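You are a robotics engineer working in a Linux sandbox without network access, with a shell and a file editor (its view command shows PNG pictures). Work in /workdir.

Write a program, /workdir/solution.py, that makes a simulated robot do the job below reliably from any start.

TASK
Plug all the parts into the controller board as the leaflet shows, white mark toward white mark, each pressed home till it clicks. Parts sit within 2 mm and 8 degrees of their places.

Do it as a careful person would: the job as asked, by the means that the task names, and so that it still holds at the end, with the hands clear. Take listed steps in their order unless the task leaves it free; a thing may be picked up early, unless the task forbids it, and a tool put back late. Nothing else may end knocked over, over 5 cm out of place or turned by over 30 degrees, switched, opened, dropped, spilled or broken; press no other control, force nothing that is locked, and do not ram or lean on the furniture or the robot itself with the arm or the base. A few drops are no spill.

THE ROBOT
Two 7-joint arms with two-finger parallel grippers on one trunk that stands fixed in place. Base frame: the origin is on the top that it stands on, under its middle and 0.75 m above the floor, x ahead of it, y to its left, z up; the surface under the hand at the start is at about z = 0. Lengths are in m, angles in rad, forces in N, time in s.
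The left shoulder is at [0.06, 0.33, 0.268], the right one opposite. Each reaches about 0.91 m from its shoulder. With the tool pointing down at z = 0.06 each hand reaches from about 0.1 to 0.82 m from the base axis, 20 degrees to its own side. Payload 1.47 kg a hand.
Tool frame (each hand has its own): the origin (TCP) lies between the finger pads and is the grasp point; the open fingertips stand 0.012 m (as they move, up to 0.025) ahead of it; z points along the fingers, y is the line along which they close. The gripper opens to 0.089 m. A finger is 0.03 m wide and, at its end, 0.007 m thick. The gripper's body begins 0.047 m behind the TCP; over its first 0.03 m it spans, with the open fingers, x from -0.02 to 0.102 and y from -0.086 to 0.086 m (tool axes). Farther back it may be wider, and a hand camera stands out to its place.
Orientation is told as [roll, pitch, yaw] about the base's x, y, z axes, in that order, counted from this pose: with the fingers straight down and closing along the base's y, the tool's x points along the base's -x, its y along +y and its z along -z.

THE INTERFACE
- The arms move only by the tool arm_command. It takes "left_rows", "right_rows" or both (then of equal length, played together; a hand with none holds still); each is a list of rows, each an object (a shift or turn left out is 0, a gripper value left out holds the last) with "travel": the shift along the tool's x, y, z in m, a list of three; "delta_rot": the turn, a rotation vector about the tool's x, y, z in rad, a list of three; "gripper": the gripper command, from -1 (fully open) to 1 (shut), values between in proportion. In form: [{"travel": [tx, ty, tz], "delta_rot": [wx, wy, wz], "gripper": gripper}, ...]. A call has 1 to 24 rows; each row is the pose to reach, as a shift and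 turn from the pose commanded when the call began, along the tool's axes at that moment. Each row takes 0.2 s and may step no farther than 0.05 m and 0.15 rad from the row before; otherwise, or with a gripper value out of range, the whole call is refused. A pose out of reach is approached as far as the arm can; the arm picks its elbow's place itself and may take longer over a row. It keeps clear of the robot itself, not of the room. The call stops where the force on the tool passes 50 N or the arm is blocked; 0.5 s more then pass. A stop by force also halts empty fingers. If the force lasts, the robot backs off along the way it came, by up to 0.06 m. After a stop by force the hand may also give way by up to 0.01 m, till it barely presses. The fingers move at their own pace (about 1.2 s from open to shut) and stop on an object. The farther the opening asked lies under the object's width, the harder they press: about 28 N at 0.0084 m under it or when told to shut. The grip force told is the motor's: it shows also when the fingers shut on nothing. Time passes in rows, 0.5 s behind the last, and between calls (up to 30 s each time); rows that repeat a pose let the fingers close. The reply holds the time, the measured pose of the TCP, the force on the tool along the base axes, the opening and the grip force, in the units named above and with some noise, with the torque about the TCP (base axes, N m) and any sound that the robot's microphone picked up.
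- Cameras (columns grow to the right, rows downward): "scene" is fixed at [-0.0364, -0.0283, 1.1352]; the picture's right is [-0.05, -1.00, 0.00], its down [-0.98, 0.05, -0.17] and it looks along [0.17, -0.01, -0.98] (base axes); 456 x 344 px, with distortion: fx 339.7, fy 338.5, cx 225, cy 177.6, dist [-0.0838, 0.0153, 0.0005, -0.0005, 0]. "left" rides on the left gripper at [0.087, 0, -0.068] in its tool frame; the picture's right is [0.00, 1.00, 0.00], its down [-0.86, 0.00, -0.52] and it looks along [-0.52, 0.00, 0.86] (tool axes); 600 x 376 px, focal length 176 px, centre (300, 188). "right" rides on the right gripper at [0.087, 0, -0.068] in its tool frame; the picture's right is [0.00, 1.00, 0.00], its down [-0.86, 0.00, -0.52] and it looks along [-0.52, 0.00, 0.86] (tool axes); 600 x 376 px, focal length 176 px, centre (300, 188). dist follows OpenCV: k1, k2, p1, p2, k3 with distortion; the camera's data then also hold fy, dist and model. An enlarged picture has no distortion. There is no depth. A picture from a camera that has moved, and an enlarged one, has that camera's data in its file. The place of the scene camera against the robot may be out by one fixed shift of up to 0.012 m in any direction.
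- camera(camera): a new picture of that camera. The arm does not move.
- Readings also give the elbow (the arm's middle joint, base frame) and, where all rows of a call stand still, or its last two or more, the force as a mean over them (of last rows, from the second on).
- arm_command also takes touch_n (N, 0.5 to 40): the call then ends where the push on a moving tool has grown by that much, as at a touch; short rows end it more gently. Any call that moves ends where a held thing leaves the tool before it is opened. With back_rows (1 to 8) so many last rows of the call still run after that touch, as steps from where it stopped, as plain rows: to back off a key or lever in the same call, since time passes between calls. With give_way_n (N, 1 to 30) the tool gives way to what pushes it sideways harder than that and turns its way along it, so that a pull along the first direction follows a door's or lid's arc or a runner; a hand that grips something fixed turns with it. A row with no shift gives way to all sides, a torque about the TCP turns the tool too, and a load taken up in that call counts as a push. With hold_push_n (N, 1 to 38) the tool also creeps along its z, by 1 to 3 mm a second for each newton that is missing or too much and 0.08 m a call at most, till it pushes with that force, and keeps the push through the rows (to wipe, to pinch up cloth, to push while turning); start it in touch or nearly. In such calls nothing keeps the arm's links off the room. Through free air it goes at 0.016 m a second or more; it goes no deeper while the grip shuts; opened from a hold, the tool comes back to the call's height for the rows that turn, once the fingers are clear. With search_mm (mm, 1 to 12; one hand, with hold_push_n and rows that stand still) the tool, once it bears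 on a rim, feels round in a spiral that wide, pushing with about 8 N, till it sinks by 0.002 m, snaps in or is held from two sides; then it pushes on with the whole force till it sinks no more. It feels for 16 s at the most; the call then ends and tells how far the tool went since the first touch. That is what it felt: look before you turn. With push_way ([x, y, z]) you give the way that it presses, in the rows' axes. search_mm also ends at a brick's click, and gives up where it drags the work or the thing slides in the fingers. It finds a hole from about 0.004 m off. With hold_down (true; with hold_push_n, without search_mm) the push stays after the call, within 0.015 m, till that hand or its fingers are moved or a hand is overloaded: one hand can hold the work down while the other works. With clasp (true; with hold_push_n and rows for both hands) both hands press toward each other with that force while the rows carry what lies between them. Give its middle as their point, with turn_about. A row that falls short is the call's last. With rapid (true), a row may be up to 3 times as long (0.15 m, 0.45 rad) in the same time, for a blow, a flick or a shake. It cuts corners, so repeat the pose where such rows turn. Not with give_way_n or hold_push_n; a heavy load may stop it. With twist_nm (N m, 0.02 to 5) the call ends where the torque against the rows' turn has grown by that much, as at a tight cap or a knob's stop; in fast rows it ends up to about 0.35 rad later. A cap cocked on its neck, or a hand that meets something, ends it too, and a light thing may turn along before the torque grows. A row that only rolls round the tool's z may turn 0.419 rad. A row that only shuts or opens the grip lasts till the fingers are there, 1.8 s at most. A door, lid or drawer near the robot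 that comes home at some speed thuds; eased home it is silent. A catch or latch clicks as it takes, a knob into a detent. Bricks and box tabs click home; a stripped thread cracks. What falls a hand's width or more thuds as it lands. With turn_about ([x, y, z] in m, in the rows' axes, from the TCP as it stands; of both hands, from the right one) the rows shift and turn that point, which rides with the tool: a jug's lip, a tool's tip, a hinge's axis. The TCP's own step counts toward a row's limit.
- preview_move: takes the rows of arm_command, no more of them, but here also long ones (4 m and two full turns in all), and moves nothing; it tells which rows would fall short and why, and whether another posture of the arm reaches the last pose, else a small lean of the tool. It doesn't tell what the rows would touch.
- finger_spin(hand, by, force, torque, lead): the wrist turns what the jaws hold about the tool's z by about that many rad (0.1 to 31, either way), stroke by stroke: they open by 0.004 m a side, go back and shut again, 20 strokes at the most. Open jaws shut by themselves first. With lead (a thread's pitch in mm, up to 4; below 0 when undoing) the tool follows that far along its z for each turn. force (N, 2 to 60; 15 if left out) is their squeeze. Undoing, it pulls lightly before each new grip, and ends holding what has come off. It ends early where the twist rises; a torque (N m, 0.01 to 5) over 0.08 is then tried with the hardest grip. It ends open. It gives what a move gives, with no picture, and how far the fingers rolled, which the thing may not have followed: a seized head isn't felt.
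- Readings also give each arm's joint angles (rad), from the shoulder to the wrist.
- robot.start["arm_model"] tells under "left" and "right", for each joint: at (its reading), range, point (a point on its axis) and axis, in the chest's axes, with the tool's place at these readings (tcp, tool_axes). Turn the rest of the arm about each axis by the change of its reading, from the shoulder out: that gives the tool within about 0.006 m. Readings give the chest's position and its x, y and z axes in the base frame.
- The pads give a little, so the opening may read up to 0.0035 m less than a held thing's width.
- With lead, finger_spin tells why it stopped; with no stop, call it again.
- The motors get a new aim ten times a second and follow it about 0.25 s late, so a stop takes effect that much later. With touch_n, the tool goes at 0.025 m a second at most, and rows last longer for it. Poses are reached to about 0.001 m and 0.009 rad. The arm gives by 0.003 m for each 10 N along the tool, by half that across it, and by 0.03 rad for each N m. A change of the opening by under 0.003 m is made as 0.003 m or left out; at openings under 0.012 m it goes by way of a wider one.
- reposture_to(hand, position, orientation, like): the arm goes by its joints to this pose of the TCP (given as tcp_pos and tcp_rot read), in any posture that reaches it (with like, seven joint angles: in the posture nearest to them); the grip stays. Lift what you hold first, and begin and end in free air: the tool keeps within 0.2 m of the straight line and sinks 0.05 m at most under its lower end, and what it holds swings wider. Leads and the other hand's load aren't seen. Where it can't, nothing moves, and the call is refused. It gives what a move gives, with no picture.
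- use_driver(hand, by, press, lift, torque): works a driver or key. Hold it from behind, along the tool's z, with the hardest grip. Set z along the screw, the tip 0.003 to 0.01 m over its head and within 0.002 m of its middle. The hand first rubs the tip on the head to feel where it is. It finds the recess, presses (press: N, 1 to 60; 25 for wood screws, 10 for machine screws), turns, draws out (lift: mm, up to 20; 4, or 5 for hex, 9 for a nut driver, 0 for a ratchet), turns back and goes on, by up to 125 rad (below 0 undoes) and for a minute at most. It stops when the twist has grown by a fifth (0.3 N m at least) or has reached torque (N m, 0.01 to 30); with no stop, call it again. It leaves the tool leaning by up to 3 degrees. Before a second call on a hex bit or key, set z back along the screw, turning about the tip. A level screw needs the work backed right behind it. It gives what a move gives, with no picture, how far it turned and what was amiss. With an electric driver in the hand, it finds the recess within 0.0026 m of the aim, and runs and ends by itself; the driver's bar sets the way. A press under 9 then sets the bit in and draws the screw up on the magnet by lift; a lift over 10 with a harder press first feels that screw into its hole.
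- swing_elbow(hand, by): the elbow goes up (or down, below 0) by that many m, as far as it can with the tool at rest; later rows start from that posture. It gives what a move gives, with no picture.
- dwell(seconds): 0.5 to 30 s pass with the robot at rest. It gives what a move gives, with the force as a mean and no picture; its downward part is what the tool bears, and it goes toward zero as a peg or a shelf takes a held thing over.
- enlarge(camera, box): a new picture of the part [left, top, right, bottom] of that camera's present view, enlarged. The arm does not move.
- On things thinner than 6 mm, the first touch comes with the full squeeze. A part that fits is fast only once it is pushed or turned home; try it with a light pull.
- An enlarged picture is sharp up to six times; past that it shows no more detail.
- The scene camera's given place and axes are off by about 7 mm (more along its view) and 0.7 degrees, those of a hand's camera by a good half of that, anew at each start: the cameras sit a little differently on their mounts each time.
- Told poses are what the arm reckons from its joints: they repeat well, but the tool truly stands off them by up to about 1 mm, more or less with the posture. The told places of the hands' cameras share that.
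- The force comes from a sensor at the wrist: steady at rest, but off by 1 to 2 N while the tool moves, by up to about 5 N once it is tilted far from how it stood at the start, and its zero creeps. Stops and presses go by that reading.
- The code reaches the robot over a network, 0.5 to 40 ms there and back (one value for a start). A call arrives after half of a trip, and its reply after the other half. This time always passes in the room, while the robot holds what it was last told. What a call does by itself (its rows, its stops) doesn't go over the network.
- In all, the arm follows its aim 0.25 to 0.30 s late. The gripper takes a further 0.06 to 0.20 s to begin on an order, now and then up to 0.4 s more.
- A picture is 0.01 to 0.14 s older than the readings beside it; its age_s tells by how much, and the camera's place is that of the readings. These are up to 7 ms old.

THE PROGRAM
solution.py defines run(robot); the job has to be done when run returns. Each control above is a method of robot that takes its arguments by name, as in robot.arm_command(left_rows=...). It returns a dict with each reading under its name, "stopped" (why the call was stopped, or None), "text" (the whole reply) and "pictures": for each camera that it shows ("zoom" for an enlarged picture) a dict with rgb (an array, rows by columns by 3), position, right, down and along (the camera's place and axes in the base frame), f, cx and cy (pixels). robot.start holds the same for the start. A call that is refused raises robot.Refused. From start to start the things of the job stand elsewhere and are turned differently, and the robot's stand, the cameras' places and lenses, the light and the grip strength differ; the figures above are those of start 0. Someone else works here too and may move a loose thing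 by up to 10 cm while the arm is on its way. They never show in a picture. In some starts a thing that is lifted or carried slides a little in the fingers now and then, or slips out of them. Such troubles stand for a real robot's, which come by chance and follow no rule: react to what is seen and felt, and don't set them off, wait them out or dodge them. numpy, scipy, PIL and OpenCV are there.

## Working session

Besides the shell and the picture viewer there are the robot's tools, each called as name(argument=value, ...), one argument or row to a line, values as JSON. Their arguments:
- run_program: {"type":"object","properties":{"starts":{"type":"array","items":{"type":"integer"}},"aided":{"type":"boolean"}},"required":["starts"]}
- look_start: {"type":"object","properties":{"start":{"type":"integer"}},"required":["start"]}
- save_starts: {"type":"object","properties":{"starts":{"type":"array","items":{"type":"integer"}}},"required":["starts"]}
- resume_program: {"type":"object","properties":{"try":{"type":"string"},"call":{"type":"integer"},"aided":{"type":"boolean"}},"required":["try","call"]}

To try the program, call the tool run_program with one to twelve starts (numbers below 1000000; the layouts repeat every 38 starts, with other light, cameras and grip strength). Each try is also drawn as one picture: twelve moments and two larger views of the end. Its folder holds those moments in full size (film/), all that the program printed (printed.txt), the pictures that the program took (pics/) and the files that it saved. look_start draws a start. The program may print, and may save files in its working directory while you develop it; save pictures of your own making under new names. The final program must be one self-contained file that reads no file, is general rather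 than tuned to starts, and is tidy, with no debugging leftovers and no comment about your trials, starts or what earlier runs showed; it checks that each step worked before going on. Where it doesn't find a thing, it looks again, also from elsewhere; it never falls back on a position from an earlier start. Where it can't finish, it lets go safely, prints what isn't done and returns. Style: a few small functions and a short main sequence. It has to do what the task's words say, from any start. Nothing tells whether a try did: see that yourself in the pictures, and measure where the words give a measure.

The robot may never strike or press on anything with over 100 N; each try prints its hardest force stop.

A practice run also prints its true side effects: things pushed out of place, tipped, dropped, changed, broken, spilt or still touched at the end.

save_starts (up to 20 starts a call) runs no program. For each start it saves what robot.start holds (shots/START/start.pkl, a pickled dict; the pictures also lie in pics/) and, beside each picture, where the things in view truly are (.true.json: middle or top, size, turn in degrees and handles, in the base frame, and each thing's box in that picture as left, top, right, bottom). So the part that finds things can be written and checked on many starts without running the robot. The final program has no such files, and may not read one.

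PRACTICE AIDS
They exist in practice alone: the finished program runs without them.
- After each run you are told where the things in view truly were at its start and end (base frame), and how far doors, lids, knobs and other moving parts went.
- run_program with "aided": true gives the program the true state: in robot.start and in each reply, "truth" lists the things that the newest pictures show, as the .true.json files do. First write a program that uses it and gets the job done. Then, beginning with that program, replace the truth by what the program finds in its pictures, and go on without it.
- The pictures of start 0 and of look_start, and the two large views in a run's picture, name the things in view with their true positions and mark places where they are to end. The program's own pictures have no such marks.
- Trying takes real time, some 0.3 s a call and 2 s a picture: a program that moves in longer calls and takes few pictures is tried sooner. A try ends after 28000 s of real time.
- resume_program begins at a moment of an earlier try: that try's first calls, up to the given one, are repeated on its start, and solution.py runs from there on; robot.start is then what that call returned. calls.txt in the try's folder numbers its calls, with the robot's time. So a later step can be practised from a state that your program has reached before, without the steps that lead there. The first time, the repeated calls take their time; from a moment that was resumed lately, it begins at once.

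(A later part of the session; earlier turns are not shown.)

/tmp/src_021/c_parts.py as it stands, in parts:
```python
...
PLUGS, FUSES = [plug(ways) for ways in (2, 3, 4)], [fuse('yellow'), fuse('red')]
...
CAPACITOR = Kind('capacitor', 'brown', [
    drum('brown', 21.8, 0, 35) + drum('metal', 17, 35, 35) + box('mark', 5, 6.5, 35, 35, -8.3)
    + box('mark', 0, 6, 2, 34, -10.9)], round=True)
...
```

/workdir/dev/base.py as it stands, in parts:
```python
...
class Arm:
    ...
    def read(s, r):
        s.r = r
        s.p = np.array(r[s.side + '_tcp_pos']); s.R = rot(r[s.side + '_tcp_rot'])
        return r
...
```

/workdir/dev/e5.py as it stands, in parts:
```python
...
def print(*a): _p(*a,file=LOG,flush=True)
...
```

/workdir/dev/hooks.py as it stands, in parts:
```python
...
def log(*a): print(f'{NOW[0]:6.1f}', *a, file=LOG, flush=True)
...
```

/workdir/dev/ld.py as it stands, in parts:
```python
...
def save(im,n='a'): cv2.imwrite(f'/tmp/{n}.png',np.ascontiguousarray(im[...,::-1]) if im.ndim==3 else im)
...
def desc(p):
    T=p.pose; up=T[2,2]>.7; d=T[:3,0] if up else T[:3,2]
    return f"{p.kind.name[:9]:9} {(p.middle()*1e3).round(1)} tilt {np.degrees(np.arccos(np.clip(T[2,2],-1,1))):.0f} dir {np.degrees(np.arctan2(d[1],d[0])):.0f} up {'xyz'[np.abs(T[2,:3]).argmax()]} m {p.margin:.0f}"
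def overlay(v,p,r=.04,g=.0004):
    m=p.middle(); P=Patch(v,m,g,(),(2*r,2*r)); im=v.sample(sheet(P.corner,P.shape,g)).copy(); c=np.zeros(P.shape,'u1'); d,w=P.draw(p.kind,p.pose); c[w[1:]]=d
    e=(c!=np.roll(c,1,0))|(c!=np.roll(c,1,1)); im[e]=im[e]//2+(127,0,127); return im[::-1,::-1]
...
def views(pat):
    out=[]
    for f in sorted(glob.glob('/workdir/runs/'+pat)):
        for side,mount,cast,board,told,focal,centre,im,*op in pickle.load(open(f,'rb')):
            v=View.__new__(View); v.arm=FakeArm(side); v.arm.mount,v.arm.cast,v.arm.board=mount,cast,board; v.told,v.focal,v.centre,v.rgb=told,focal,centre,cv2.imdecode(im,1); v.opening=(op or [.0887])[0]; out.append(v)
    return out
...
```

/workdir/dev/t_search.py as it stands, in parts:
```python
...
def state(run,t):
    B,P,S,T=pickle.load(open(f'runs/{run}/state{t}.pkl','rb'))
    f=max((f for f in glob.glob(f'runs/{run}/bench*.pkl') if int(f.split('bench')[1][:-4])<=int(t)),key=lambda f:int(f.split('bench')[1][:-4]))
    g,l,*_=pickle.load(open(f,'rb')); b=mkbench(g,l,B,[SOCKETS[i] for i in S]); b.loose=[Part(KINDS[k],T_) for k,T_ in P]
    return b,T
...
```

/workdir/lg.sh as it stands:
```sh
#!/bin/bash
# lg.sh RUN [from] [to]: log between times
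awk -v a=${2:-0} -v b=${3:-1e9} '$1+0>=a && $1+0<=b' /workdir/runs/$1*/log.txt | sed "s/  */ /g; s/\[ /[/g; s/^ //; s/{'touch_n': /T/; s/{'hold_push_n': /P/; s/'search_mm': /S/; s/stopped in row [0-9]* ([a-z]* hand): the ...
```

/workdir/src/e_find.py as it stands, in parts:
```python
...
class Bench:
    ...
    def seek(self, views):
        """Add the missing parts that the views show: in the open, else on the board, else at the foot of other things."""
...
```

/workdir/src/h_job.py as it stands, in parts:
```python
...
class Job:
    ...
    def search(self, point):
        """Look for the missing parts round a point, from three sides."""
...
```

```bash
cd /workdir && cat > dev/t_caught.py <<'EOF'
import glob,re,numpy as np,sys
num=lambda s:np.array([float(x) for x in s.split()])
for f in sorted(glob.glob('/workdir/runs/02*/log.txt')):
    L=[l for l in open(f) if 'YAW' not in l]; kind=''; home=None; out=[]
    for i,l in enumerate(L):
        if ' TAKE ' in l: kind=l.split('TAKE')[1].strip()
        if ' HOME ' in l: home=num(re.search(r'\[(.*)\]',l)[1]); hs=[]; pr=[]
        if home is not None and "'hold_push_n': 14" in l: hs.append(round(num(re.search(r'arm . \[([^\]]*)\]',l)[1])[2]-home[2],1))
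        if home is not None and "'hold_push_n': 3}" in l and "'touch_n': 5" in L[i+1] and "'touch_n': 5" in L[i+2]:
            p=[num(re.search(r'arm . \[([^\]]*)\]',x)[1]) for x in L[i+1:i+3]]; F=[num(re.search(r'F \[([^\]]*)\]',x)[1]) for x in L[i+1:i+3]]
            pr.append(f"ptp {p[0][0]-p[1][0]:.1f} {'T' if 'stopped in' in L[i+1] else '-'}{'T' if 'stopped in' in L[i+2] else '-'}")
        if ' INSERT ' in l:
            nxt=next((x for x in L[i+1:] if 'FILLED' in x or '!! adv' in x),'')
            if len(hs)>1 or pr or 'True' not in l: print(f.split('/')[-2],l.split()[0],kind,hs,pr,l.split()[2:4],'' if 'FILLED' in nxt else nxt.strip()[:60])
            home=None
EOF
python dev/t_caught.py
```

```text
020_start11 1068.8 relay [np.float64(4.2), np.float64(4.2), np.float64(4.2), np.float64(4.2), np.float64(4.3), np.float64(4.3), np.float64(4.1), np.float64(4.1), np.float64(4.2), np.float64(3.9)] [] ['False', 'silent'] 1079.7 !! advance Trouble the relay did not go in
020_start11 1139.9 relay [np.float64(1.4)] ['ptp 0.1 --'] ['True', 'silent'] 
020_start11 2069.7 capacitor [np.float64(1.4)] ['ptp 0.3 --'] ['True', 'silent'] 
020_start11 2193.6 capacitor [np.float64(1.5)] ['ptp 0.8 --'] ['True', 'silent'] 
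020_start11 2483.7 motor driver [np.float64(1.8)] ['ptp 0.0 TT'] ['True', 'silent'] 
020_start11 3290.5 buzzer [np.float64(1.7)] ['ptp 0.9 TT'] ['True', 'silent'] 
020_start2 583.3 red fuse [np.float64(1.9)] ['ptp 0.1 --'] ['True', 'silent'] 
020_start2 673.4 relay [np.float64(1.4)] ['ptp 0.2 --'] ['True', 'silent'] 
020_start2 772.6 relay [np.float64(1.8)] ['ptp 0.3 T-'] ['True', 'silent'] 
020_start2 883.9 relay [np.float64(1.4)] ['ptp 0.1 T-'] ['True', 'silent'] 
020_start2 998.6 capacitor [np.float64(1.2)] ['ptp 1.3 T-'] ['True', 'silent'] 
020_start2 1081.6 capacitor [np.float64(1.2)] ['ptp 0.4 T-'] ['True', 'silent'] 
020_start2 1321.3 motor driver [np.float64(1.1)] ['ptp 0.4 T-'] ['True', 'silent'] 
020_start2 1384.3 buzzer [np.float64(1.6)] ['ptp 0.4 T-'] ['True', 'silent'] 
020_start2 1441.0 processor [np.float64(1.7)] ['ptp 0.0 TT'] ['True', 'silent'] 
020_start2 1598.5 display [np.float64(0.6)] ['ptp 0.5 TT'] ['True', 'silent'] 
021_start21 983.7 yellow fuse [np.float64(2.4)] ['ptp 0.1 --'] ['True', 'silent'] 
022_start21 471.0 4-way plug [np.float64(0.5)] ['ptp 0.2 T-'] ['True', 'silent'] 
022_start21 723.7 yellow fuse [np.float64(2.4)] ['ptp 0.0 T-'] ['True', 'silent'] 
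022_start21 1296.7 relay [np.float64(1.3)] ['ptp 0.2 T-'] ['True', 'silent'] 
022_start21 1386.4 relay [np.float64(-0.7)] ['ptp 0.8 TT'] ['True', 'silent'] 
022_start21 1471.0 relay [np.float64(1.2)] ['ptp 0.0 --'] ['True', 'silent'] 
022_start21 1767.4 capacitor [np.float64(0.7)] ['ptp 0.3 --'] ['True', 'silent'] 
022_start21 1877.5 capacitor [np.float64(1.2)] ['ptp 0.4 --'] ['True', 'silent'] 
022_start21 2280.9 buzzer [np.float64(5.0), np.float64(2.4)] ['ptp 0.4 TT'] ['True', 'silent'] 
022_start3 508.3 yellow fuse [np.float64(3.1)] ['ptp 0.1 T-'] ['True', 'silent'] 
022_start3 2274.6 relay [np.float64(1.4)] ['ptp 0.3 --'] ['True', 'silent'] 
022_start3 2573.0 relay [np.float64(8.2), np.float64(8.2), np.float64(8.1), np.float64(8.3), np.float64(7.2)] [] ['True', 'click'] 
022_start3 2651.2 relay [np.float64(1.6)] ['ptp 0.1 --'] ['True', 'silent'] 
022_start3 3032.5 capacitor [np.float64(1.6)] ['ptp 0.1 --'] ['True', 'silent'] 
022_start3 3767.5 capacitor [np.float64(0.9)] ['ptp 0.0 --'] ['True', 'silent'] 
022_start3 4201.7 buzzer [np.float64(1.6)] ['ptp 0.2 --'] ['True', 'silent'] 
022_start30 1183.9 relay [np.float64(1.5)] ['ptp 0.4 T-'] ['True', 'silent'] 
022_start30 1322.1 relay [np.float64(2.3)] ['ptp 0.2 --'] ['True', 'silent'] 
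022_start30 1424.0 relay [np.float64(1.4)] ['ptp 0.1 T-'] ['True', 'silent'] 
022_start30 1706.6 capacitor [np.float64(2.4)] ['ptp 0.4 T-'] ['True', 'silent'] 
022_start30 1814.2 capacitor [np.float64(1.7)] ['ptp 0.1 --'] ['True', 'silent'] 
022_start30 2126.3 motor driver [np.float64(3.4), np.float64(0.0)] ['ptp 0.7 --'] ['True', 'silent'] 
022_start30 2231.6 buzzer [np.float64(1.2)] ['ptp 0.4 T-'] ['True', 'silent'] 
022_start30 2674.3 knob [np.float64(-0.3)] ['ptp 0.5 --'] ['True', 'silent'] 
022_start30 2934.0 display [np.float64(0.8)] ['ptp 0.5 --'] ['True', 'silent'] 
022_start7 776.7 relay [np.float64(2.3)] ['ptp 0.1 --'] ['True', 'silent'] 
022_start7 867.0 relay [np.float64(2.1)] ['ptp 0.1 T-'] ['True', 'silent'] 
022_start7 976.7 relay [np.float64(1.8)] ['ptp 0.4 T-'] ['True', 'silent'] 
022_start7 1199.3 capacitor [np.float64(2.7), np.float64(2.4)] ['ptp 0.2 --'] ['True', 'silent'] 
022_start7 1301.7 capacitor [np.float64(2.2)] ['ptp 0.2 T-'] ['True', 'silent'] 
022_start7 1762.0 buzzer [np.float64(2.0)] ['ptp 0.4 T-'] ['True', 'silent'] 
022_start7 1993.3 processor [np.float64(2.8), np.float64(2.8), np.float64(2.7), np.float64(2.8), np.float64(2.8), np.float64(2.8), np.float64(2.6), np.float64(2.9), np.float64(2.8), np.float64(2.7)] [] ['False', 'silent'] 2003.2 !! advance Trouble the processor did not go in
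022_start7 2614.7 knob [np.float64(9.2), np.float64(8.9), np.float64(9.0), np.float64(9.2), np.float64(9.5), np.float64(8.6), np.float64(9.3), np.float64(9.4), np.float64(9.1), np.float64(9.4)] [] ['False', 'silent'] 2627.5 !! advance Trouble the knob did not go in
023_start30 201.0 capacitor [np.float64(2.8), np.float64(2.9), np.float64(2.5), np.float64(2.0)] ['ptp 0.9 --'] ['True', 'silent'] 
023_start30 446.3 capacitor [np.float64(2.0)] ['ptp 0.3 T-'] ['True', 'silent'] 
023_start7 188.4 capacitor [np.float64(1.7)] ['ptp 0.2 T-'] ['True', 'silent'] 
023_start7 283.0 capacitor [np.float64(1.6)] ['ptp 0.4 T-'] ['True', 'silent'] 
```

```bash
cd /workdir && cat > /tmp/t.py <<'EOF'
exec(open('dev/ld.py').read())
T=[]
for r,v in (('022_start30','083'),('022_start30','124'),('022_start30','129'),('023_start30','006'),('023_start7','009'),('023_start30','025')):
    V=views(f'{r}/v{v}_board.pkl')[0]; T.append(V.rgb); print(V.rgb.shape,V.focal)
save(np.vstack([np.hstack(T[:3]),np.hstack(T[3:])]))
EOF
python /tmp/t.py
```

```text
(376, 600, 3) 351.4
(376, 600, 3) 351.4
(376, 600, 3) 351.4
(376, 600, 3) 351.4
(376, 600, 3) 351.4
(376, 600, 3) 351.4
```

View /tmp/a.png

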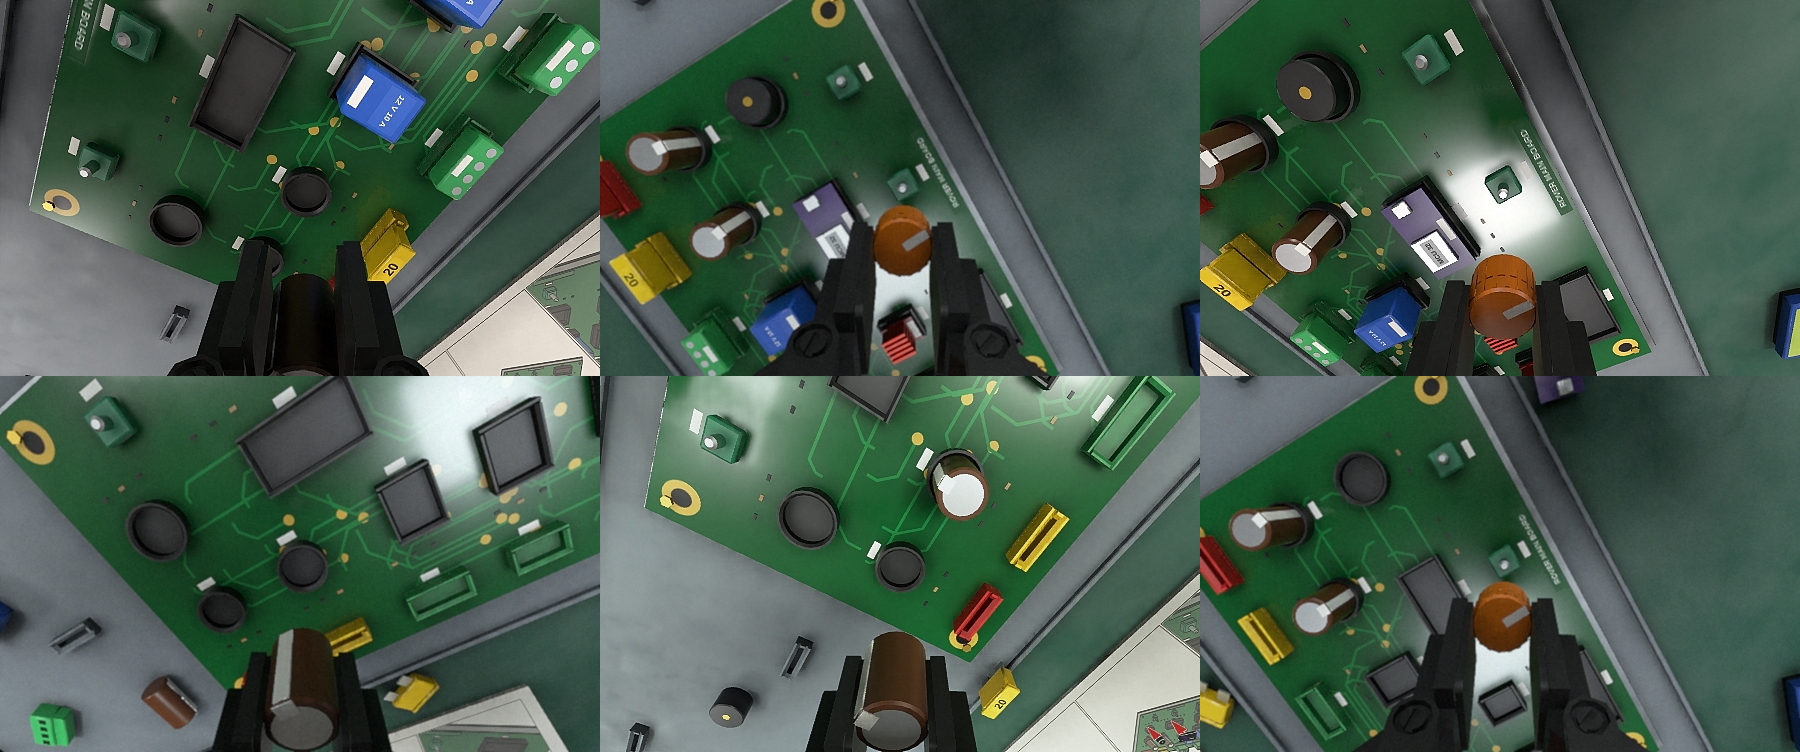

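```bash
cd /workdir && for f in runs/01[89]*/log.txt runs/02*/log.txt; do awk -v r=$(basename $(dirname $f)) '/INSPECT.*(capacitor|knob)/{i=$0} /PLAN.*(capacitor|knob).*SEAT/{p=$0} /SIGHT.*TRUE (smoothing|orange)/{ match(i,/dir -?[0-9]+/); d=substr(i,RSTART+4,RLENGTH-4); match(i,/yaw -?[0-9.]+/); y=substr(i,RSTART+4,RLENGTH-4); match(p,/tilt -?[0-9]+/); t=substr(p,RSTART,RLENGTH); match($0,/yaw -?[0-9.]+/); e=(d-y-90+900)%360-180; print r,$1,(i~/knob/?"knob":"cap"),"percep",e,t,substr($0,RSTART,RLENGTH)}' $f; done; W=200 ./lg.sh 022_start7 2480 2720 | grep -E "SEEK|FOUND|DROP|FILLED|!! (adv|sur|sea)|INSPECT|PLAN|TAKE|INSERT|SIGHT|PRESS|P14"; grep -h "force on the tool passed\|passed 50\|stops so far: 1" runs/022_start7/log.txt runs/022_start30/log.txt | grep -v "changed by as much" | head -0; for r in 022_start7 022_start30; do n=$(grep -n "stops so far: 1" runs/$r/log.txt | head -1 | cut -d: -f1); sed -n "$((n-7)),$((n+3))p" runs/$r/log.txt | cut -c1-230; done
```

```text
018_start14 3016.3 cap percep -1 tilt -0 yaw -86.0
018_start14 3135.4 cap percep 0 tilt -0 yaw -89.0
018_start14 4564.7 knob percep -1 tilt -0 yaw -87.0
018_start16 1871.2 cap percep -1 tilt -0 yaw -91.0
018_start16 1923.2 cap percep -2 tilt -0 yaw -90.0
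018_start16 1982.9 cap percep -3 tilt -0 yaw -90.0
018_start16 2101.1 cap percep 0 tilt -0 yaw -93.0
018_start2 2148.0 cap percep 2 tilt -0 yaw -92.0
018_start2 2296.8 cap percep -1 tilt -0 yaw -88.0
018_start2 2385.2 cap percep 3 tilt -0 yaw -94.0
018_start2 2386.4 cap percep 3 tilt -0 yaw -94.0
018_start2 2464.8 cap percep -1 tilt -0 yaw -89.0
018_start2 3222.3 knob percep 0 tilt -20 yaw -88.0
018_start21 2801.4 cap percep 2 tilt -0 yaw -96.0
018_start21 2904.4 cap percep 0 tilt -0 yaw -93.0
018_start21 2958.3 cap percep 0 tilt -0 yaw -94.0
018_start21 3012.1 cap percep 0 tilt -0 yaw -94.0
018_start21 3065.5 cap percep -1 tilt -0 yaw -93.0
018_start21 3310.3 cap percep 1 tilt -0 yaw -96.0
018_start21 3942.7 knob percep -4 tilt 20 yaw -92.0
018_start3 2896.4 cap percep 4 tilt -0 yaw -96.0
018_start3 2937.7 cap percep 2 tilt -0 yaw -95.0
018_start3 2989.6 cap percep 3 tilt -0 yaw -95.0
018_start3 3031.0 cap percep 1 tilt -0 yaw -93.0
018_start3 3072.2 cap percep 1 tilt -0 yaw -93.0
018_start3 3112.8 cap percep 2 tilt -0 yaw -95.0
018_start3 3154.0 cap percep 1 tilt -0 yaw -93.0
018_start3 3265.1 cap percep 2 tilt -0 yaw -95.0
018_start3 3266.4 cap percep 2 tilt -0 yaw -95.0
018_start3 3362.2 cap percep 0 tilt -0 yaw -93.0
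018_start3 3423.5 cap percep 0 tilt -0 yaw -93.0
018_start3 3708.9 knob percep 1 tilt -20 yaw -94.0
018_start5 3101.1 cap percep 0 tilt -0 yaw -102.0
018_start5 3142.4 cap percep -3 tilt -0 yaw -99.0
018_start5 3193.1 cap percep -1 tilt -0 yaw -101.0
018_start5 3349.2 cap percep -1 tilt -0 yaw -101.0
018_start5 3406.9 cap percep 0 tilt -0 yaw -102.0
018_start5 3578.1 cap percep 1 tilt -0 yaw -104.0
018_start5 3663.3 cap percep 1 tilt -0 yaw -104.0
018_start5 3801.7 cap percep -1 tilt -0 yaw -103.0
018_start5 3918.3 cap percep -1 tilt -0 yaw -103.0
018_start5 4015.5 cap percep -1 tilt -0 yaw -103.0
018_start5 4155.8 cap percep -1 tilt -0 yaw -103.0
018_start5 4264.7 cap percep 0 tilt -0 yaw -104.0
018_start5 4350.7 cap percep 0 tilt -0 yaw -103.0
018_start5 4484.7 cap percep 1 tilt -0 yaw -104.0
018_start5 4982.8 knob percep 2 tilt -20 yaw -104.0
018_start5 6139.5 cap percep 1 tilt -0 yaw -102.0
018_start5 6282.0 cap percep 1 tilt -0 yaw -102.0
018_start5 6322.8 cap percep 1 tilt -0 yaw -102.0
018_start5 6382.0 cap percep 0 tilt -0 yaw -101.0
018_start5 6432.8 cap percep 0 tilt -0 yaw -101.0
018_start5 6474.1 cap percep 1 tilt -0 yaw -101.0
018_start5 6516.6 cap percep 1 tilt -0 yaw -103.0
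018_start5 6571.4 cap percep 0 tilt -0 yaw -101.0
018_start5 6627.5 cap percep 0 tilt -0 yaw -102.0
018_start5 6841.9 cap percep 1 tilt -0 yaw -103.0
018_start5 6901.6 cap percep 1 tilt -0 yaw -102.0
018_start5 6956.8 cap percep 2 tilt -0 yaw -103.0
018_start5 7033.9 cap percep 1 tilt -0 yaw -103.0
018_start5 7156.2 cap percep 2 tilt -0 yaw -103.0
018_start5 7234.7 cap percep 2 tilt -0 yaw -103.0
018_start5 7362.0 cap percep 2 tilt -0 yaw -103.0
018_start7 1931.3 cap percep 2 tilt -0 yaw -94.0
018_start7 2024.3 cap percep 0 tilt -0 yaw -93.0
018_start7 2705.1 knob percep 1 tilt -20 yaw -95.0
019_start2 286.7 cap percep 0 tilt -20 yaw -90.0
019_start3 327.8 cap percep 1 tilt -0 yaw -91.0
020_start11 2049.9 cap percep -3 tilt -0 yaw -77.0
020_start11 2173.6 cap percep 0 tilt -0 yaw -81.0
020_start2 978.9 cap percep 1 tilt -20 yaw -91.0
020_start2 1061.7 cap percep 3 tilt -0 yaw -93.0
020_start2 1544.0 knob percep 2 tilt -20 yaw -92.0
022_start21 1593.6 cap percep 2 tilt -0 yaw -90.0
022_start21 1747.3 cap percep -1 tilt 20 yaw -88.0
022_start21 1857.9 cap percep 1 tilt -0 yaw -90.0
022_start21 2438.6 knob percep -2 tilt 20 yaw -89.0
022_start21 2551.6 knob percep 3 tilt -0 yaw -93.0
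022_start3 2726.9 cap percep -1 tilt -0 yaw -89.0
022_start3 3012.9 cap percep 0 tilt -0 yaw -90.0
022_start3 3747.8 cap percep 1 tilt -0 yaw -91.0
022_start30 1513.8 cap percep 1 tilt -0 yaw -91.0
022_start30 1686.1 cap percep 2 tilt -0 yaw -92.0
022_start30 1794.9 cap percep 2 tilt -0 yaw -93.0
022_start30 2599.3 knob percep 0 tilt -20 yaw -85.0
022_start30 2653.7 knob percep -2 tilt -0 yaw -88.0
022_start7 1047.3 cap percep 2 tilt -0 yaw -92.0
022_start7 1173.8 cap percep 1 tilt -0 yaw -90.0
022_start7 1281.8 cap percep 2 tilt -0 yaw -95.0
022_start7 2125.0 knob percep 6 tilt 20 yaw -98.0
023_start30 164.6 cap percep 1 tilt -0 yaw -90.0
023_start30 427.0 cap percep 0 tilt -0 yaw -90.0
023_start30 498.8 knob percep 0 tilt -20 yaw -86.0
023_start30 543.4 knob percep -70 tilt -0 yaw -87.0
023_start7 167.8 cap percep -1 tilt -0 yaw -89.0
023_start7 262.4 cap percep 1 tilt -0 yaw -91.0
023_start7 335.0 knob percep 3 tilt 20 yaw -93.0
023_start7 381.4 knob percep -75 tilt -0 yaw -93.0
2481.0 PLAN 22.9s knob left c 16.1 w 20.7 ([331.2 129. 32.6] tilt -60 yaw -150) -> spot ([345. 31.5 35.8] tilt 30 yaw 150)
2516.3 INSPECT v113 0.2s True knob [350.2 142.3 15.3] tilt 90 dir -150 up x m 17 q [1.7] TRUE plug-in rela err [-3.8 211.3 -22.7] yaw -90.0 tilt 0
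2523.9 INSPECT v114 0.4s True knob [349.8 142. 14. ] tilt 0 dir -146 up z m 3 q [1.8 1.5] TRUE plug-in rela err [-4.2 211. -24. ] yaw -90.0 tilt 0
2531.6 INSPECT v115 0.6s True knob [348. 143.5 14. ] tilt 0 dir -146 up z m 1 q [1.5 1.2 1.1] TRUE plug-in rela err [-6. 212.5 -24. ] yaw -90.0 tilt 0
2531.6 PLAN 0.9s knob left c 5.6 w 20.7 ([348.8 131.5 36.7] tilt -0 yaw -86) -> SEAT ([256.4 -261.9 57.7] tilt -0 yaw 60)
2536.8 INSPECT v116 0.8s True knob [348.1 141.8 14. ] tilt 0 dir -146 up z m 3 q [1.5 1.4 1.6 1.4] TRUE plug-in rela err [-5.9 210.8 -24. ] yaw -90.0 tilt 0
2536.8 PLAN 1.0s knob left c 4.0 w 20.7 ([348.9 129.8 36.7] tilt -0 yaw -86) -> SEAT ([256.4 -261.9 57.7] tilt -0 yaw 60)
2536.8 TAKE knob
2553.3 SIGHT v117 (5, array([1. , 0.7, 0. ])) TRUE plug-in buzz err [-48.4 15.4 84.6] yaw -51.0 tilt 0
2564.5 #1292 l [258.1 -263. 66.3] F [-0.3 0.6 13.4] w 18.0 P14} stops so far: 1, the hardest at 62 N
2570.0 #1296 l [255.6 -263.3 66. ] F [-0.5 0.2 13.3] w 18.0 P14} stops so far: 1, the hardest at 62 N
2575.5 #1300 l [256.6 -264.7 66.1] F [-0.6 0.7 13.8] w 18.0 P14} stops so far: 1, the hardest at 62 N
2581.0 #1304 l [256.3 -260.4 66.3] F [1.5 -0.2 12.5] w 18.0 P14} stops so far: 1, the hardest at 62 N
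2586.6 #1308 l [255.8 -257.2 66.6] F [-0.3 1.1 14.5] w 18.0 P14} stops so far: 1, the hardest at 62 N
2592.2 #1312 l [255.5 -265.8 65.7] F [0.2 0.3 13.7] w 18.0 P14} stops so far: 1, the hardest at 62 N
2597.6 #1316 l [259.1 -264.7 66.4] F [-0.4 0.2 13.3] w 18.0 P14} stops so far: 1, the hardest at 62 N
2603.0 #1320 l [258.3 -260.1 66.5] F [0.8 -0.1 12.5] w 18.0 P14} stops so far: 1, the hardest at 62 N
2608.3 #1324 l [255.5 -261.7 66.2] F [0.4 0.9 12.9] w 18.0 P14} stops so far: 1, the hardest at 62 N
2613.9 #1328 l [255.5 -259.2 66.5] F [0.2 2. 13.7] w 18.0 P14} stops so far: 1, the hardest at 62 N
2614.7 INSERT False silent [-4. 6.2 9.6]
2627.5 !! advance Trouble the knob did not go in
2627.5 PLAN 1.1s knob left c 5.6 w 20.7 ([345.5 136.4 36.7] tilt -0 yaw -116) -> SEAT ([256.6 -268.6 57.7] tilt -0 yaw 30)
2633.6 INSPECT v118 0.2s True knob [348.6 143.8 15.3] tilt 90 dir 2 up x m 13 q [1.7] TRUE plug-in rela err [-5.4 212.8 -22.7] yaw -90.0 tilt 0
2639.8 INSPECT v119 0.4s True knob [348.6 143. 15.3] tilt 90 dir -178 up x m 11 q [1.7 1.6] TRUE plug-in rela err [-5.4 212. -22.7] yaw -90.0 tilt 0
2644.2 INSPECT v120 0.7s True knob [347.8 143.7 15.3] tilt 90 dir -173 up x m 12 q [1.8 1.5 1.4] TRUE plug-in rela err [-6.2 212.7 -22.7] yaw -90.0 tilt 0
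2644.2 PLAN 13.7s knob right c 15.7 w 20.7 ([326.2 141.1 32.6] tilt -60 yaw -173) -> spot ([343.8 60.4 35.8] tilt 30 yaw -143)
2672.2 INSPECT v121 0.7s True knob [349.2 142.2 15.3] tilt 90 dir -177 up x m 11 q [1.7 1.4 1.4 1.3] TRUE plug-in rela err [-4.8 211.2 -22.7] yaw -90.0 tilt 0
2672.2 PLAN 20.6s knob left c 18.1 w 18.0 ([349.2 142.2 32.2] tilt -0 yaw -87) -> spot ([350. 150. 32.2] tilt -0 yaw -87)
2701.8 INSPECT v122 0.8s True knob [348.7 144.2 15.3] tilt 90 dir -178 up x m 14 q [1.5 1.3 1.7 1.6] TRUE plug-in rela err [-5.3 213.2 -22.7] yaw -90.0 tilt 0
2701.8 PLAN 11.9s knob left c 17.9 w 18.0 ([348.8 141.2 32.2] tilt -0 yaw -88) -> spot ([327.3 51.4 32.2] tilt -0 yaw 152)
2701.8 TAKE knob
1742.6   #911 rep r [ 301.1 -293.1  133.7] F [ 0.8  0.  -1.4] w 24.8  [ 0.8 -0.6 -0.4  2.8 -0.6  1.1 -0.8]  
1743.7 SIGHT v78 (2, array([-0.4, -0.3,  0. ])) TRUE plug-in buzz err [ 0.1  1.1 -0.7] yaw -52.0 tilt 0
1743.7 HOME [ 300.6 -293.9   53.5]
1747.3   #915 arm r [ 300.2 -293.9   61.6] F [ 0.3 -0.2 -1.3] w 24.8 {'touch_n': 5}   
1749.1   #917 arm r [ 300.6 -293.9   61.9] F [ 0.3 -0.2 -1.4] w 24.8 {'touch_n': 5}   
1750.9   #919 arm r [ 300.6 -293.8   60.5] F [ 0.2 -0.1 -1.4] w 24.8 {'touch_n': 5}   
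1752.3   #920 arm r [ 300.8 -294.6   57.7] F [ 0.1  0.4 -1.1] w 24.8 {'touch_n': 4}  stopped in row 4 (right hand): the force on the tool changed by as much as was asked; the commanded pose now lies on the row's line, as far along
1753.5   #921 arm r [ 301.  -292.6   55.5] F [-0.5 -0.4 -0.2] w 24.8 {'hold_push_n': 14}  stopped in row 4 (right hand): the force on the tool passed its limit at 62 N (the readings are from after the stop); the commanded pose is 
1756.1   #922 arm r [ 301.1 -293.    55.2] F [-0.6 -0.3 26.9] w 24.8 {'hold_push_n': 27}   stops so far: 1, the hardest at 62 N
1758.7   #923 arm r [ 300.1 -293.4   55.4] F [1.6 0.4 3.3] w 24.8 {'hold_push_n': 3}   stops so far: 1, the hardest at 62 N
1760.0   #924 arm r [ 300.5 -293.2   55.5] F [-1.1 -0.5  2.8] w 24.8 {'touch_n': 5}  stopped in row 3 (right hand): the force on the tool changed by as much as was asked; the commanded pose now lies on the row's line, as far along
1941.0 PLAN 2.7s motor driver left c 7.3 w 16.0 ([289.4 149.7  33.1] tilt -56 yaw 74) -> spot ([301.3 115.9  38.6] tilt 38 yaw 164)
1941.0 TAKE motor driver
1945.5   #962 arm l [289.4 150.2 113. ] F [ 0.2  0.1 -1.2] w 26.4    
1949.3   #963 arm l [290.2 149.4  33.1] F [ 0.1  0.  -0.7] w 26.4 {'touch_n': 7}   
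1950.4   #964 arm l [289.2 149.9  33.1] F [ 0.1  0.3 -0.4] w 16.0    
1951.5   #965 arm l [289.6 148.7 113.3] F [ 0.3  0.3 -1.4] w 16.0    
1956.4   #966 rep l [301.3 115.3 118.4] F [ 0.4 -0.1 -0.7] w 16.0  [0.4 0.2 0.2 2.2 0.2 1.4 0.3]  
1959.5   #968 arm l [301.5 116.1  61.4] F [ 0.4 -0.3 -0.7] w 15.2 {'touch_n': 5}  stopped in row 3 (left hand): the force on the tool passed its limit at 50 N (the readings are from after the stop); the commanded pose is now the m
1960.7   #969 arm l [301.3 116.1  61.2] F [ 0.5  0.  -0.7] w 25.3    stops so far: 1, the hardest at 50 N
1961.8   #970 arm l [300.9 116.5 141.6] F [ 0.5  0.3 -1. ] w 25.3    stops so far: 1, the hardest at 50 N
1961.8 PLAN 0.4s motor driver left c 1.3 w 17.0 ([280.  120.   34.2] tilt 0 yaw 74) -> SEAT ([299.8 -69.9  50.2] tilt 0 yaw -0)
```

```bash
cd /workdir && F='SEEK|FOUND|DROP|FILLED|!! (adv|sur|sea)|INSPECT|PLAN|TAKE|INSERT|PRESS'; awk '{print}' runs/022_start3/log.txt | grep -E "$F" | sed 's/  */ /g' | awk '$1>540 && $1<1500' | cut -c1-170 | head -30; echo ....; grep -E "$F" runs/022_start3/log.txt | sed 's/  */ /g' | awk '$1>2990 && $1<3780' | cut -c1-170 | head -60
```

```text
 548.9 !! advance Barred ([ 98.1 -191.3 29.1] tilt -12 yaw 133)
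 548.9 PLAN 3.6s red fuse left c 16.8 w 31.0 ([ 101. -189.4 30.4] tilt 15 yaw -137) -> spot ([ 361. -186.7 36.1] tilt 15 yaw -107)
 558.3 INSPECT v22 0.4s True red fuse [ 98. -189.5 4.3] tilt 87 dir 134 up x m 281 q [2.6] TRUE red plug-in err [ 0. 1.5 -0.7] yaw -137.0 tilt 88
 558.3 PLAN 4.3s red fuse left c 14.2 w 31.0 ([ 111.8 -177.8 27.5] tilt -0 yaw -136) -> spot ([ 364.9 -172.7 33.2] tilt -0 yaw -106)
 558.3 TAKE red fuse
 558.3 !! advance Barred ([ 111.8 -177.8 27.5] tilt -0 yaw -136)
 558.3 PLAN 4.0s red fuse left c 15.3 w 31.0 ([ 101.4 -188.1 30.4] tilt 15 yaw -136) -> spot ([ 360.9 -186.7 36.1] tilt 15 yaw -106)
 569.4 INSPECT v23 0.4s True red fuse [ 97.9 -189.4 4.3] tilt 87 dir 134 up x m 283 q [2.6] TRUE red plug-in err [-0.1 1.6 -0.7] yaw -137.0 tilt 88
 569.4 PLAN 4.4s red fuse left c 15.3 w 31.0 ([ 101.3 -188.1 30.4] tilt 15 yaw -136) -> spot ([ 361. -186.7 36.1] tilt 15 yaw -106)
 569.4 TAKE red fuse
 590.4 PLAN 0.4s red fuse left c 8.7 w 29.5 ([ 338.3 -183.7 34.1] tilt -52 yaw 164) -> SEAT ([387.8 7.3 59.1] tilt 38 yaw 0)
 597.4 INSPECT v24 0.3s True red fuse [ 361.1 -189.3 9.3] tilt 87 dir 165 up x m 374 q [2.7] TRUE red plug-in err [ 0.1 1.7 -0.7] yaw -105.0 tilt 88
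 597.4 PLAN 0.3s red fuse left c 6.5 w 27.5 ([ 352.6 -187. 32.6] tilt -57 yaw 165) -> SEAT ([389.2 7.3 46.6] tilt 30 yaw 0)
 597.4 TAKE red fuse
 613.8 !! advance Trouble a part has slipped out of the fingers
 624.7 SEEK search 1s 13 board [330.5 120.9 17. ] missing []
 624.7 FOUND red fuse [481.1 18.4 8.8] tilt 81 dir 122 up x m 153 TRUE red plug-in err [ 1.1 0.4 -2.2] yaw 38.0 tilt 74
 624.7 PLAN 15.8s red fuse left c 21.0 w 31.0 ([474.8 9. 36.3] tilt -32 yaw -148) -> spot ([ 353.9 -191. 35.1] tilt -45 yaw -177)
 648.9 INSPECT v28 0.3s True red fuse [479.7 19.4 4.3] tilt 87 dir 124 up x m 354 q [2.7] TRUE red plug-in err [-0.3 1.4 -6.7] yaw 38.0 tilt 74
 655.3 INSPECT v29 0.9s True red fuse [481.6 19.2 6.6] tilt 88 dir 126 up x m 228 q [1.5 2. ] TRUE red plug-in err [ 1.6 1.2 -4.4] yaw 38.0 tilt 74
 655.3 PLAN 4.0s red fuse left c 7.4 w 34.7 ([472.8 22.2 34.5] tilt 30 yaw -2) -> spot ([ 252. -105.9 37.6] tilt 31 yaw 58)
 663.6 INSPECT v30 1.2s True red fuse [482.7 18.8 9. ] tilt 87 dir 129 up x m 194 q [1.2 1.3 1.8] TRUE red plug-in err [ 2.7 0.8 -2. ] yaw 38.0 tilt 74
 663.6 PLAN 4.2s red fuse left c 4.0 w 40.3 ([468. 22.3 34.3] tilt -0 yaw -6) -> spot ([ 248.6 -111.7 34.5] tilt 3 yaw 54)
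 672.4 INSPECT v31 1.5s True red fuse [480.4 18.3 9.9] tilt 84 dir 125 up x m 171 q [1.8 1.2 1.5 2.4] TRUE red plug-in err [ 0.4 0.3 -1.1] yaw 38.0 tilt 74
 672.4 PLAN 4.5s red fuse left c 2.3 w 35.8 ([472.2 23.3 36. ] tilt -0 yaw -10) -> spot ([ 248.9 -106.2 34.8] tilt 6 yaw 50)
 672.4 TAKE red fuse
 695.4 PLAN 0.4s red fuse left c 8.0 w 29.5 ([ 237.5 -102. 34.1] tilt -52 yaw -175) -> SEAT ([388. 8.7 59.1] tilt 38 yaw -0)
 695.4 !! advance Barred ([ 237.5 -102. 34.1] tilt -52 yaw -175)
 695.4 PLAN 0.5s red fuse left c 9.2 w 29.5 ([ 242.1 -101.6 35.9] tilt 37 yaw 5) -> SEAT ([386.2 8.7 54.5] tilt -53 yaw 180)
 700.8 INSPECT v32 0.4s True red fuse [ 259.8 -100.2 9.3] tilt 87 dir -166 up x m 236 q [2.1] TRUE red plug-in err [-0.2 1.8 -0.7] yaw 104.0 tilt 88
....
2994.3 INSPECT v274 0.7s True capacitor [ 348.8 -219.9 22.5] tilt 0 dir 116 up z m 169 q [1.2 1.5 1.4] TRUE smoothing ca err [-1.2 -0.9 -0.5] yaw 26.0 tilt 0
2994.3 PLAN 2.5s capacitor None
2994.3 PLAN 1.0s capacitor right c -0.5 w 21.8 ([ 355.4 -209.9 34.2] tilt -0 yaw 56) -> SEAT ([363.6 56. 50.2] tilt -0 yaw -60)
2994.3 TAKE capacitor
3032.5 INSERT True silent [ 0.2 -0.4 1.7]
3035.4 PRESS top 80.3576
3052.4 FILLED capacitor True
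3052.4 PLAN 2.4s capacitor None
3052.4 !! advance Lost no capacitor is in sight and in reach
3085.8 SEEK survey 23s 9 board [330.2 119.4 17. ] missing []
3085.8 PLAN 2.5s capacitor None
3085.8 !! advance Lost no capacitor is in sight and in reach
3158.0 SEEK survey 29s 8 board [330. 119.6 17. ] missing ['red fuse']
3205.2 SEEK search 3s 9 board [329.9 121. 17. ] missing []
3205.2 FOUND red fuse [407.2 5.7 42.1] tilt 5 dir 175 up z m 73 TRUE red plug-in err [-2.8 0.7 1.1] yaw -90.0 tilt 13
3205.2 PLAN 4.2s capacitor right c 9.4 w 25.1 ([389.3 118. 63.7] tilt -30 yaw -171) -> spot ([ 378.6 -181. 51.5] tilt -30 yaw 129)
3221.3 INSPECT v279 0.9s True capacitor [385. 110.9 27.8] tilt 90 dir -127 up x m 1 q [1.2 1.1 0.9 0.5] TRUE smoothing ca err [ 0. -1.1 -1.2] yaw 143.0 tilt 90
3221.3 PLAN 4.0s capacitor right c 2.6 w 35.1 ([370.6 121.6 50.9] tilt 0 yaw 143) -> spot ([ 372.3 -161.8 38.8] tilt -1 yaw 83)
3229.3 INSPECT v280 0.9s True capacitor [384.1 110.9 27.5] tilt 89 dir 53 up x m 3 q [1.2 1.2 1. 1. ] TRUE smoothing ca err [-0.9 -1.1 -1.5] yaw 143.0 tilt 90
3229.3 PLAN 3.1s capacitor right c 8.9 w 24.9 ([389.4 116.8 63.7] tilt 30 yaw 8) -> spot ([ 362.2 -183.2 52. ] tilt 30 yaw 158)
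3240.0 INSPECT v281 0.9s True capacitor [384.4 111. 27.6] tilt 91 dir -127 up x m 11 q [0.9 1.2 1.1 1.1] TRUE smoothing ca err [-0.6 -1. -1.4] yaw 143.0 tilt 90
3240.0 PLAN 3.0s capacitor right c 7.5 w 25.1 ([389.6 117.2 63.7] tilt 30 yaw 8) -> spot ([ 378.7 -180.6 51.8] tilt 30 yaw -52)
3240.0 TAKE capacitor
3253.8 !! advance Trouble the capacitor was not gripped
3253.8 PLAN 2.7s capacitor right c 9.1 w 25.1 ([389.6 117.2 63.7] tilt -30 yaw -172) -> spot ([ 378.7 -180.6 51.8] tilt -30 yaw 128)
3264.2 INSPECT v282 0.2s True capacitor [383.6 112.1 27.9] tilt 90 dir 48 up x m 36 q [1.2] TRUE smoothing ca err [ 0.6 -0.9 -1.1] yaw 137.0 tilt 90
3270.6 INSPECT v283 0.5s True capacitor [383.7 112.3 27.2] tilt 89 dir -132 up x m 3 q [0.9 1.2] TRUE smoothing ca err [ 0.7 -0.7 -1.8] yaw 137.0 tilt 90
3275.0 INSPECT v284 0.7s True capacitor [383.8 111.8 27.8] tilt 89 dir 48 up x m 4 q [0.8 0.7 1.2] TRUE smoothing ca err [ 0.8 -1.2 -1.2] yaw 137.0 tilt 90
3275.0 PLAN 3.6s capacitor right c 8.9 w 22.4 ([388.9 116.9 63.9] tilt -30 yaw -169) -> spot ([ 362.4 -179.7 51.8] tilt -31 yaw -49)
3283.8 INSPECT v285 1.0s True capacitor [383.7 112. 27.6] tilt 90 dir 48 up x m 12 q [1.2 0.8 0.8 1.2] TRUE smoothing ca err [ 0.7 -1. -1.4] yaw 137.0 tilt 90
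3283.8 PLAN 1.9s capacitor None
3283.8 !! advance Lost no capacitor is in sight and in reach
3319.4 SEEK survey 21s 8 board [330.1 119.5 17. ] missing ['red fuse']
3364.6 SEEK search 2s 9 board [329.7 121.2 17. ] missing []
3364.6 FOUND red fuse [407.4 5.6 41.3] tilt 5 dir -5 up z m 73 TRUE red plug-in err [-2.6 0.6 0.3] yaw -90.0 tilt 13
3364.6 PLAN 3.5s capacitor left c 3.0 w 36.7 ([371. 121.7 50.7] tilt 0 yaw 146) -> spot ([262.3 -84.5 39.4] tilt -1 yaw 86)
3375.5 INSPECT v289 1.3s True capacitor [383.1 114.4 27. ] tilt 90 dir -132 up x m 3 q [1.1 0.8 1. 0.7] TRUE smoothing ca err [ 0.1 1.4 -2. ] yaw 137.0 tilt 90
3375.5 PLAN 3.6s capacitor left c 1.9 w 36.5 ([371.2 123.6 50.7] tilt 0 yaw 145) -> spot ([262.1 -84.2 39. ] tilt -2 yaw 85)
3375.5 TAKE capacitor
3397.3 PLAN 2.0s capacitor left c 6.6 w 21.8 ([248.1 -97.4 36.1] tilt 37 yaw -12) -> spot ([ 279.8 -104.3 34.6] tilt -53 yaw -12)
3404.2 INSPECT v290 0.3s True capacitor [ 259.8 -100. 15.9] tilt 90 dir 170 up x m 45 q [1.1] TRUE smoothing ca err [-0.2 2. -0.1] yaw 80.0 tilt 90
3408.9 INSPECT v291 0.4s True capacitor [ 259.6 -100.2 15.9] tilt 90 dir 170 up x m 129 q [1.4 1. ] TRUE smoothing ca err [-0.4 1.8 -0.1] yaw 80.0 tilt 90
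3413.2 INSPECT v292 0.6s True capacitor [ 259.8 -100.1 15.9] tilt 90 dir 171 up x m 91 q [1.3 1.4 1. ] TRUE smoothing ca err [-0.2 1.9 -0.1] yaw 80.0 tilt 90
3413.2 PLAN 2.1s capacitor left c 7.8 w 21.8 ([247.8 -98.1 36.1] tilt 37 yaw -9) -> spot ([ 279.9 -103.3 34.6] tilt -53 yaw -9)
3419.2 INSPECT v293 0.8s True capacitor [ 259.2 -100. 15.9] tilt 90 dir 170 up x m 94 q [1. 1.3 1.4 1. ] TRUE smoothing ca err [-0.8 2. -0.1] yaw 80.0 tilt 90
3419.2 PLAN 2.0s capacitor left c 6.3 w 21.8 ([247.3 -97.9 36.1] tilt 37 yaw -10) -> spot ([ 279.9 -103.5 34.6] tilt -53 yaw -10)
3419.2 TAKE capacitor
3435.9 !! advance Trouble a part has slipped out of the fingers
3459.6 SEEK search 1s 9 board [330.1 119.4 17. ] missing []
3459.6 FOUND capacitor [283.7 -98. 15.9] tilt 90 dir -5 up x m 26 TRUE smoothing ca err [-0.3 0. -0.1] yaw 85.0 tilt 90
3459.6 PLAN 2.3s capacitor right c 6.9 w 21.8 ([297.5 -99.2 34.3] tilt -52 yaw -5) -> spot ([ 370.6 -174.9 36.3] tilt 38 yaw -125)
3466.6 INSPECT v297 0.2s True capacitor [284.4 -98.8 15.9] tilt 90 dir -5 up x m 1 q [1.5] TRUE smoothing ca err [ 0.4 -0.8 -0.1] yaw 85.0 tilt 90
3472.7 INSPECT v298 0.4s True capacitor [284.1 -98.3 15.9] tilt 90 dir -5 up x m 22 q [1.5 1.4] TRUE smoothing ca err [ 0.1 -0.3 -0.1] yaw 85.0 tilt 90
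3476.9 INSPECT v299 0.5s True capacitor [283.8 -98.6 15.9] tilt 90 dir -5 up x m 22 q [1.4 1.4 1.5] TRUE smoothing ca err [-0.2 -0.6 -0.1] yaw 85.0 tilt 90
3476.9 PLAN 2.4s capacitor right c 6.8 w 21.8 ([297.6 -99.9 34.3] tilt -52 yaw -5) -> spot ([ 370.7 -175. 36.3] tilt 38 yaw -125)
3487.4 INSPECT v300 0.7s True capacitor [283.8 -98.5 15.9] tilt 90 dir -5 up x m 14 q [1.5 1.4 1.4 1.5] TRUE smoothing ca err [-0.2 -0.5 -0.1] yaw 85.0 tilt 90
3487.4 PLAN 2.4s capacitor right c 5.3 w 21.8 ([297.5 -99.8 34.3] tilt -52 yaw -5) -> spot ([ 370.6 -175. 36.3] tilt 38 yaw -125)
3487.4 TAKE capacitor
3509.1 PLAN 0.7s capacitor right c 0.9 w 21.8 ([ 360.5 -184. 34.2] tilt -0 yaw 85) -> SEAT ([363.2 12.5 50.2] tilt -0 yaw 30)
3516.0 INSPECT v301 0.2s True capacitor [ 359.1 -189.1 22.5] tilt 0 dir 71 up z m 209 q [1.3] TRUE smoothing ca err [-0.9 -0.1 -0.5] yaw -19.0 tilt 0
```

```bash
cd /workdir && F='SEEK|FOUND|DROP|FILLED|!! (adv|sur|sea)|INSPECT|PLAN|TAKE|INSERT|PRESS'; grep -E "$F" runs/022_start3/log.txt | sed 's/  */ /g' | awk '$1>700 && $1<1300' | cut -c1-170 | head -24; ls runs/022_start3/ | grep -E "search|survey" | sort -V | tr '\n' ' '; cat > /tmp/t.py <<'EOF'
exec(open('dev/t_search.py').read().split("if __name__")[0])
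T=[]
for t in (3205,):
    V=views(f'022_start3/search{t}.pkl'); b,_=state('022_start3',t); b.seek(V)
    for k in (FUSES[1],CAPACITOR):
        p=[p for p in b.loose if p.kind is k][0]; print(desc(p)); T.append(np.hstack([overlay(v,p,.06,.0003) for v in V]))
save(np.vstack(T))
EOF
timeout 200 python /tmp/t.py
```

```text
 700.8 INSPECT v32 0.4s True red fuse [ 259.8 -100.2 9.3] tilt 87 dir -166 up x m 236 q [2.1] TRUE red plug-in err [-0.2 1.8 -0.7] yaw 104.0 tilt 88
 700.8 PLAN 0.4s red fuse left c 6.8 w 27.5 ([ 252.4 -102. 35. ] tilt 42 yaw 14) -> SEAT ([386.8 8.7 45.5] tilt -45 yaw 180)
 700.8 TAKE red fuse
 715.8 DROP red fuse [385.6 21.9 110.2]
 718.5 !! advance Trouble dropped for practice
 731.9 SEEK search 4s 12 board [330. 121. 17.] missing ['red fuse']
 746.1 SEEK search 3s 12 board [330. 121.1 17. ] missing ['red fuse']
 759.3 SEEK search 3s 12 board [330. 121.1 17. ] missing ['red fuse']
 784.4 SEEK search 2s 12 board [330. 121.1 17. ] missing ['red fuse']
 808.0 SEEK search 2s 12 board [330. 121.1 17. ] missing ['red fuse']
 833.6 SEEK search 2s 12 board [330. 121.1 17. ] missing ['red fuse']
 854.3 SEEK search 2s 12 board [330. 121.1 17. ] missing ['red fuse']
 871.8 SEEK search 2s 12 board [330. 121.1 17. ] missing ['red fuse']
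 883.5 SEEK search 2s 12 board [330. 121.1 17. ] missing ['red fuse']
 894.3 SEEK search 2s 12 board [330. 121.1 17. ] missing ['red fuse']
 894.3 !! advance Lost no red fuse is in sight and in reach
 924.5 SEEK survey 24s 12 board [330. 119. 17.] missing ['red fuse']
 968.5 SEEK search 3s 12 board [330.1 121. 17. ] missing ['red fuse']
 981.5 SEEK search 3s 12 board [329.9 120.8 17. ] missing ['red fuse']
 994.3 SEEK search 3s 12 board [329.9 120.8 17. ] missing ['red fuse']
1007.0 SEEK search 2s 12 board [329.9 120.8 17. ] missing ['red fuse']
1030.5 SEEK search 2s 12 board [329.9 120.8 17. ] missing ['red fuse']
1048.5 SEEK search 2s 12 board [329.9 120.8 17. ] missing ['red fuse']
1066.8 SEEK search 2s 12 board [329.9 120.8 17. ] missing ['red fuse']
search341.pkl search624.pkl search731.pkl search746.pkl search759.pkl search784.pkl search808.pkl search833.pkl search854.pkl search871.pkl search883.pkl search894.pkl search968.pkl search981.pkl search994.pkl search1007.pkl search1030.pkl search1048.pkl search1066.pkl search1085.pkl search1103.pkl search1121.pkl search1274.pkl search1288.pkl search1303.pkl search1317.pkl search1341.pkl search1360.pkl search1380.pkl search1400.pkl search1419.pkl search1439.pkl search1516.pkl search1530.pkl search1544.pkl search1558.pkl search1582.pkl search1600.pkl search1619.pkl search1639.pkl search1657.pkl search1676.pkl search1822.pkl search1836.pkl search1849.pkl search1863.pkl search1882.pkl search1901.pkl search1920.pkl search1940.pkl search1959.pkl search1979.pkl search2073.pkl search2087.pkl search2100.pkl search2119.pkl search2135.pkl search2151.pkl search2162.pkl search2179.pkl search2192.pkl search2203.pkl search2380.pkl search2392.pkl search2403.pkl search2415.pkl search2432.pkl search2752.pkl search2842.pkl search3205.pkl search3364.pkl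 search3459.pkl search3559.pkl search3658.pkl search3854.pkl search4048.pkl survey70.pkl survey924.pkl survey1159.pkl survey1221.pkl survey1468.pkl survey1713.pkl survey1775.pkl survey3085.pkl survey3158.pkl survey3319.pkl red fuse  [407.2   5.7  42.1] tilt 5 dir 175 up z m 73
capacitor [384.2 111.7  27.9] tilt 91 dir -126 up x m 0
```

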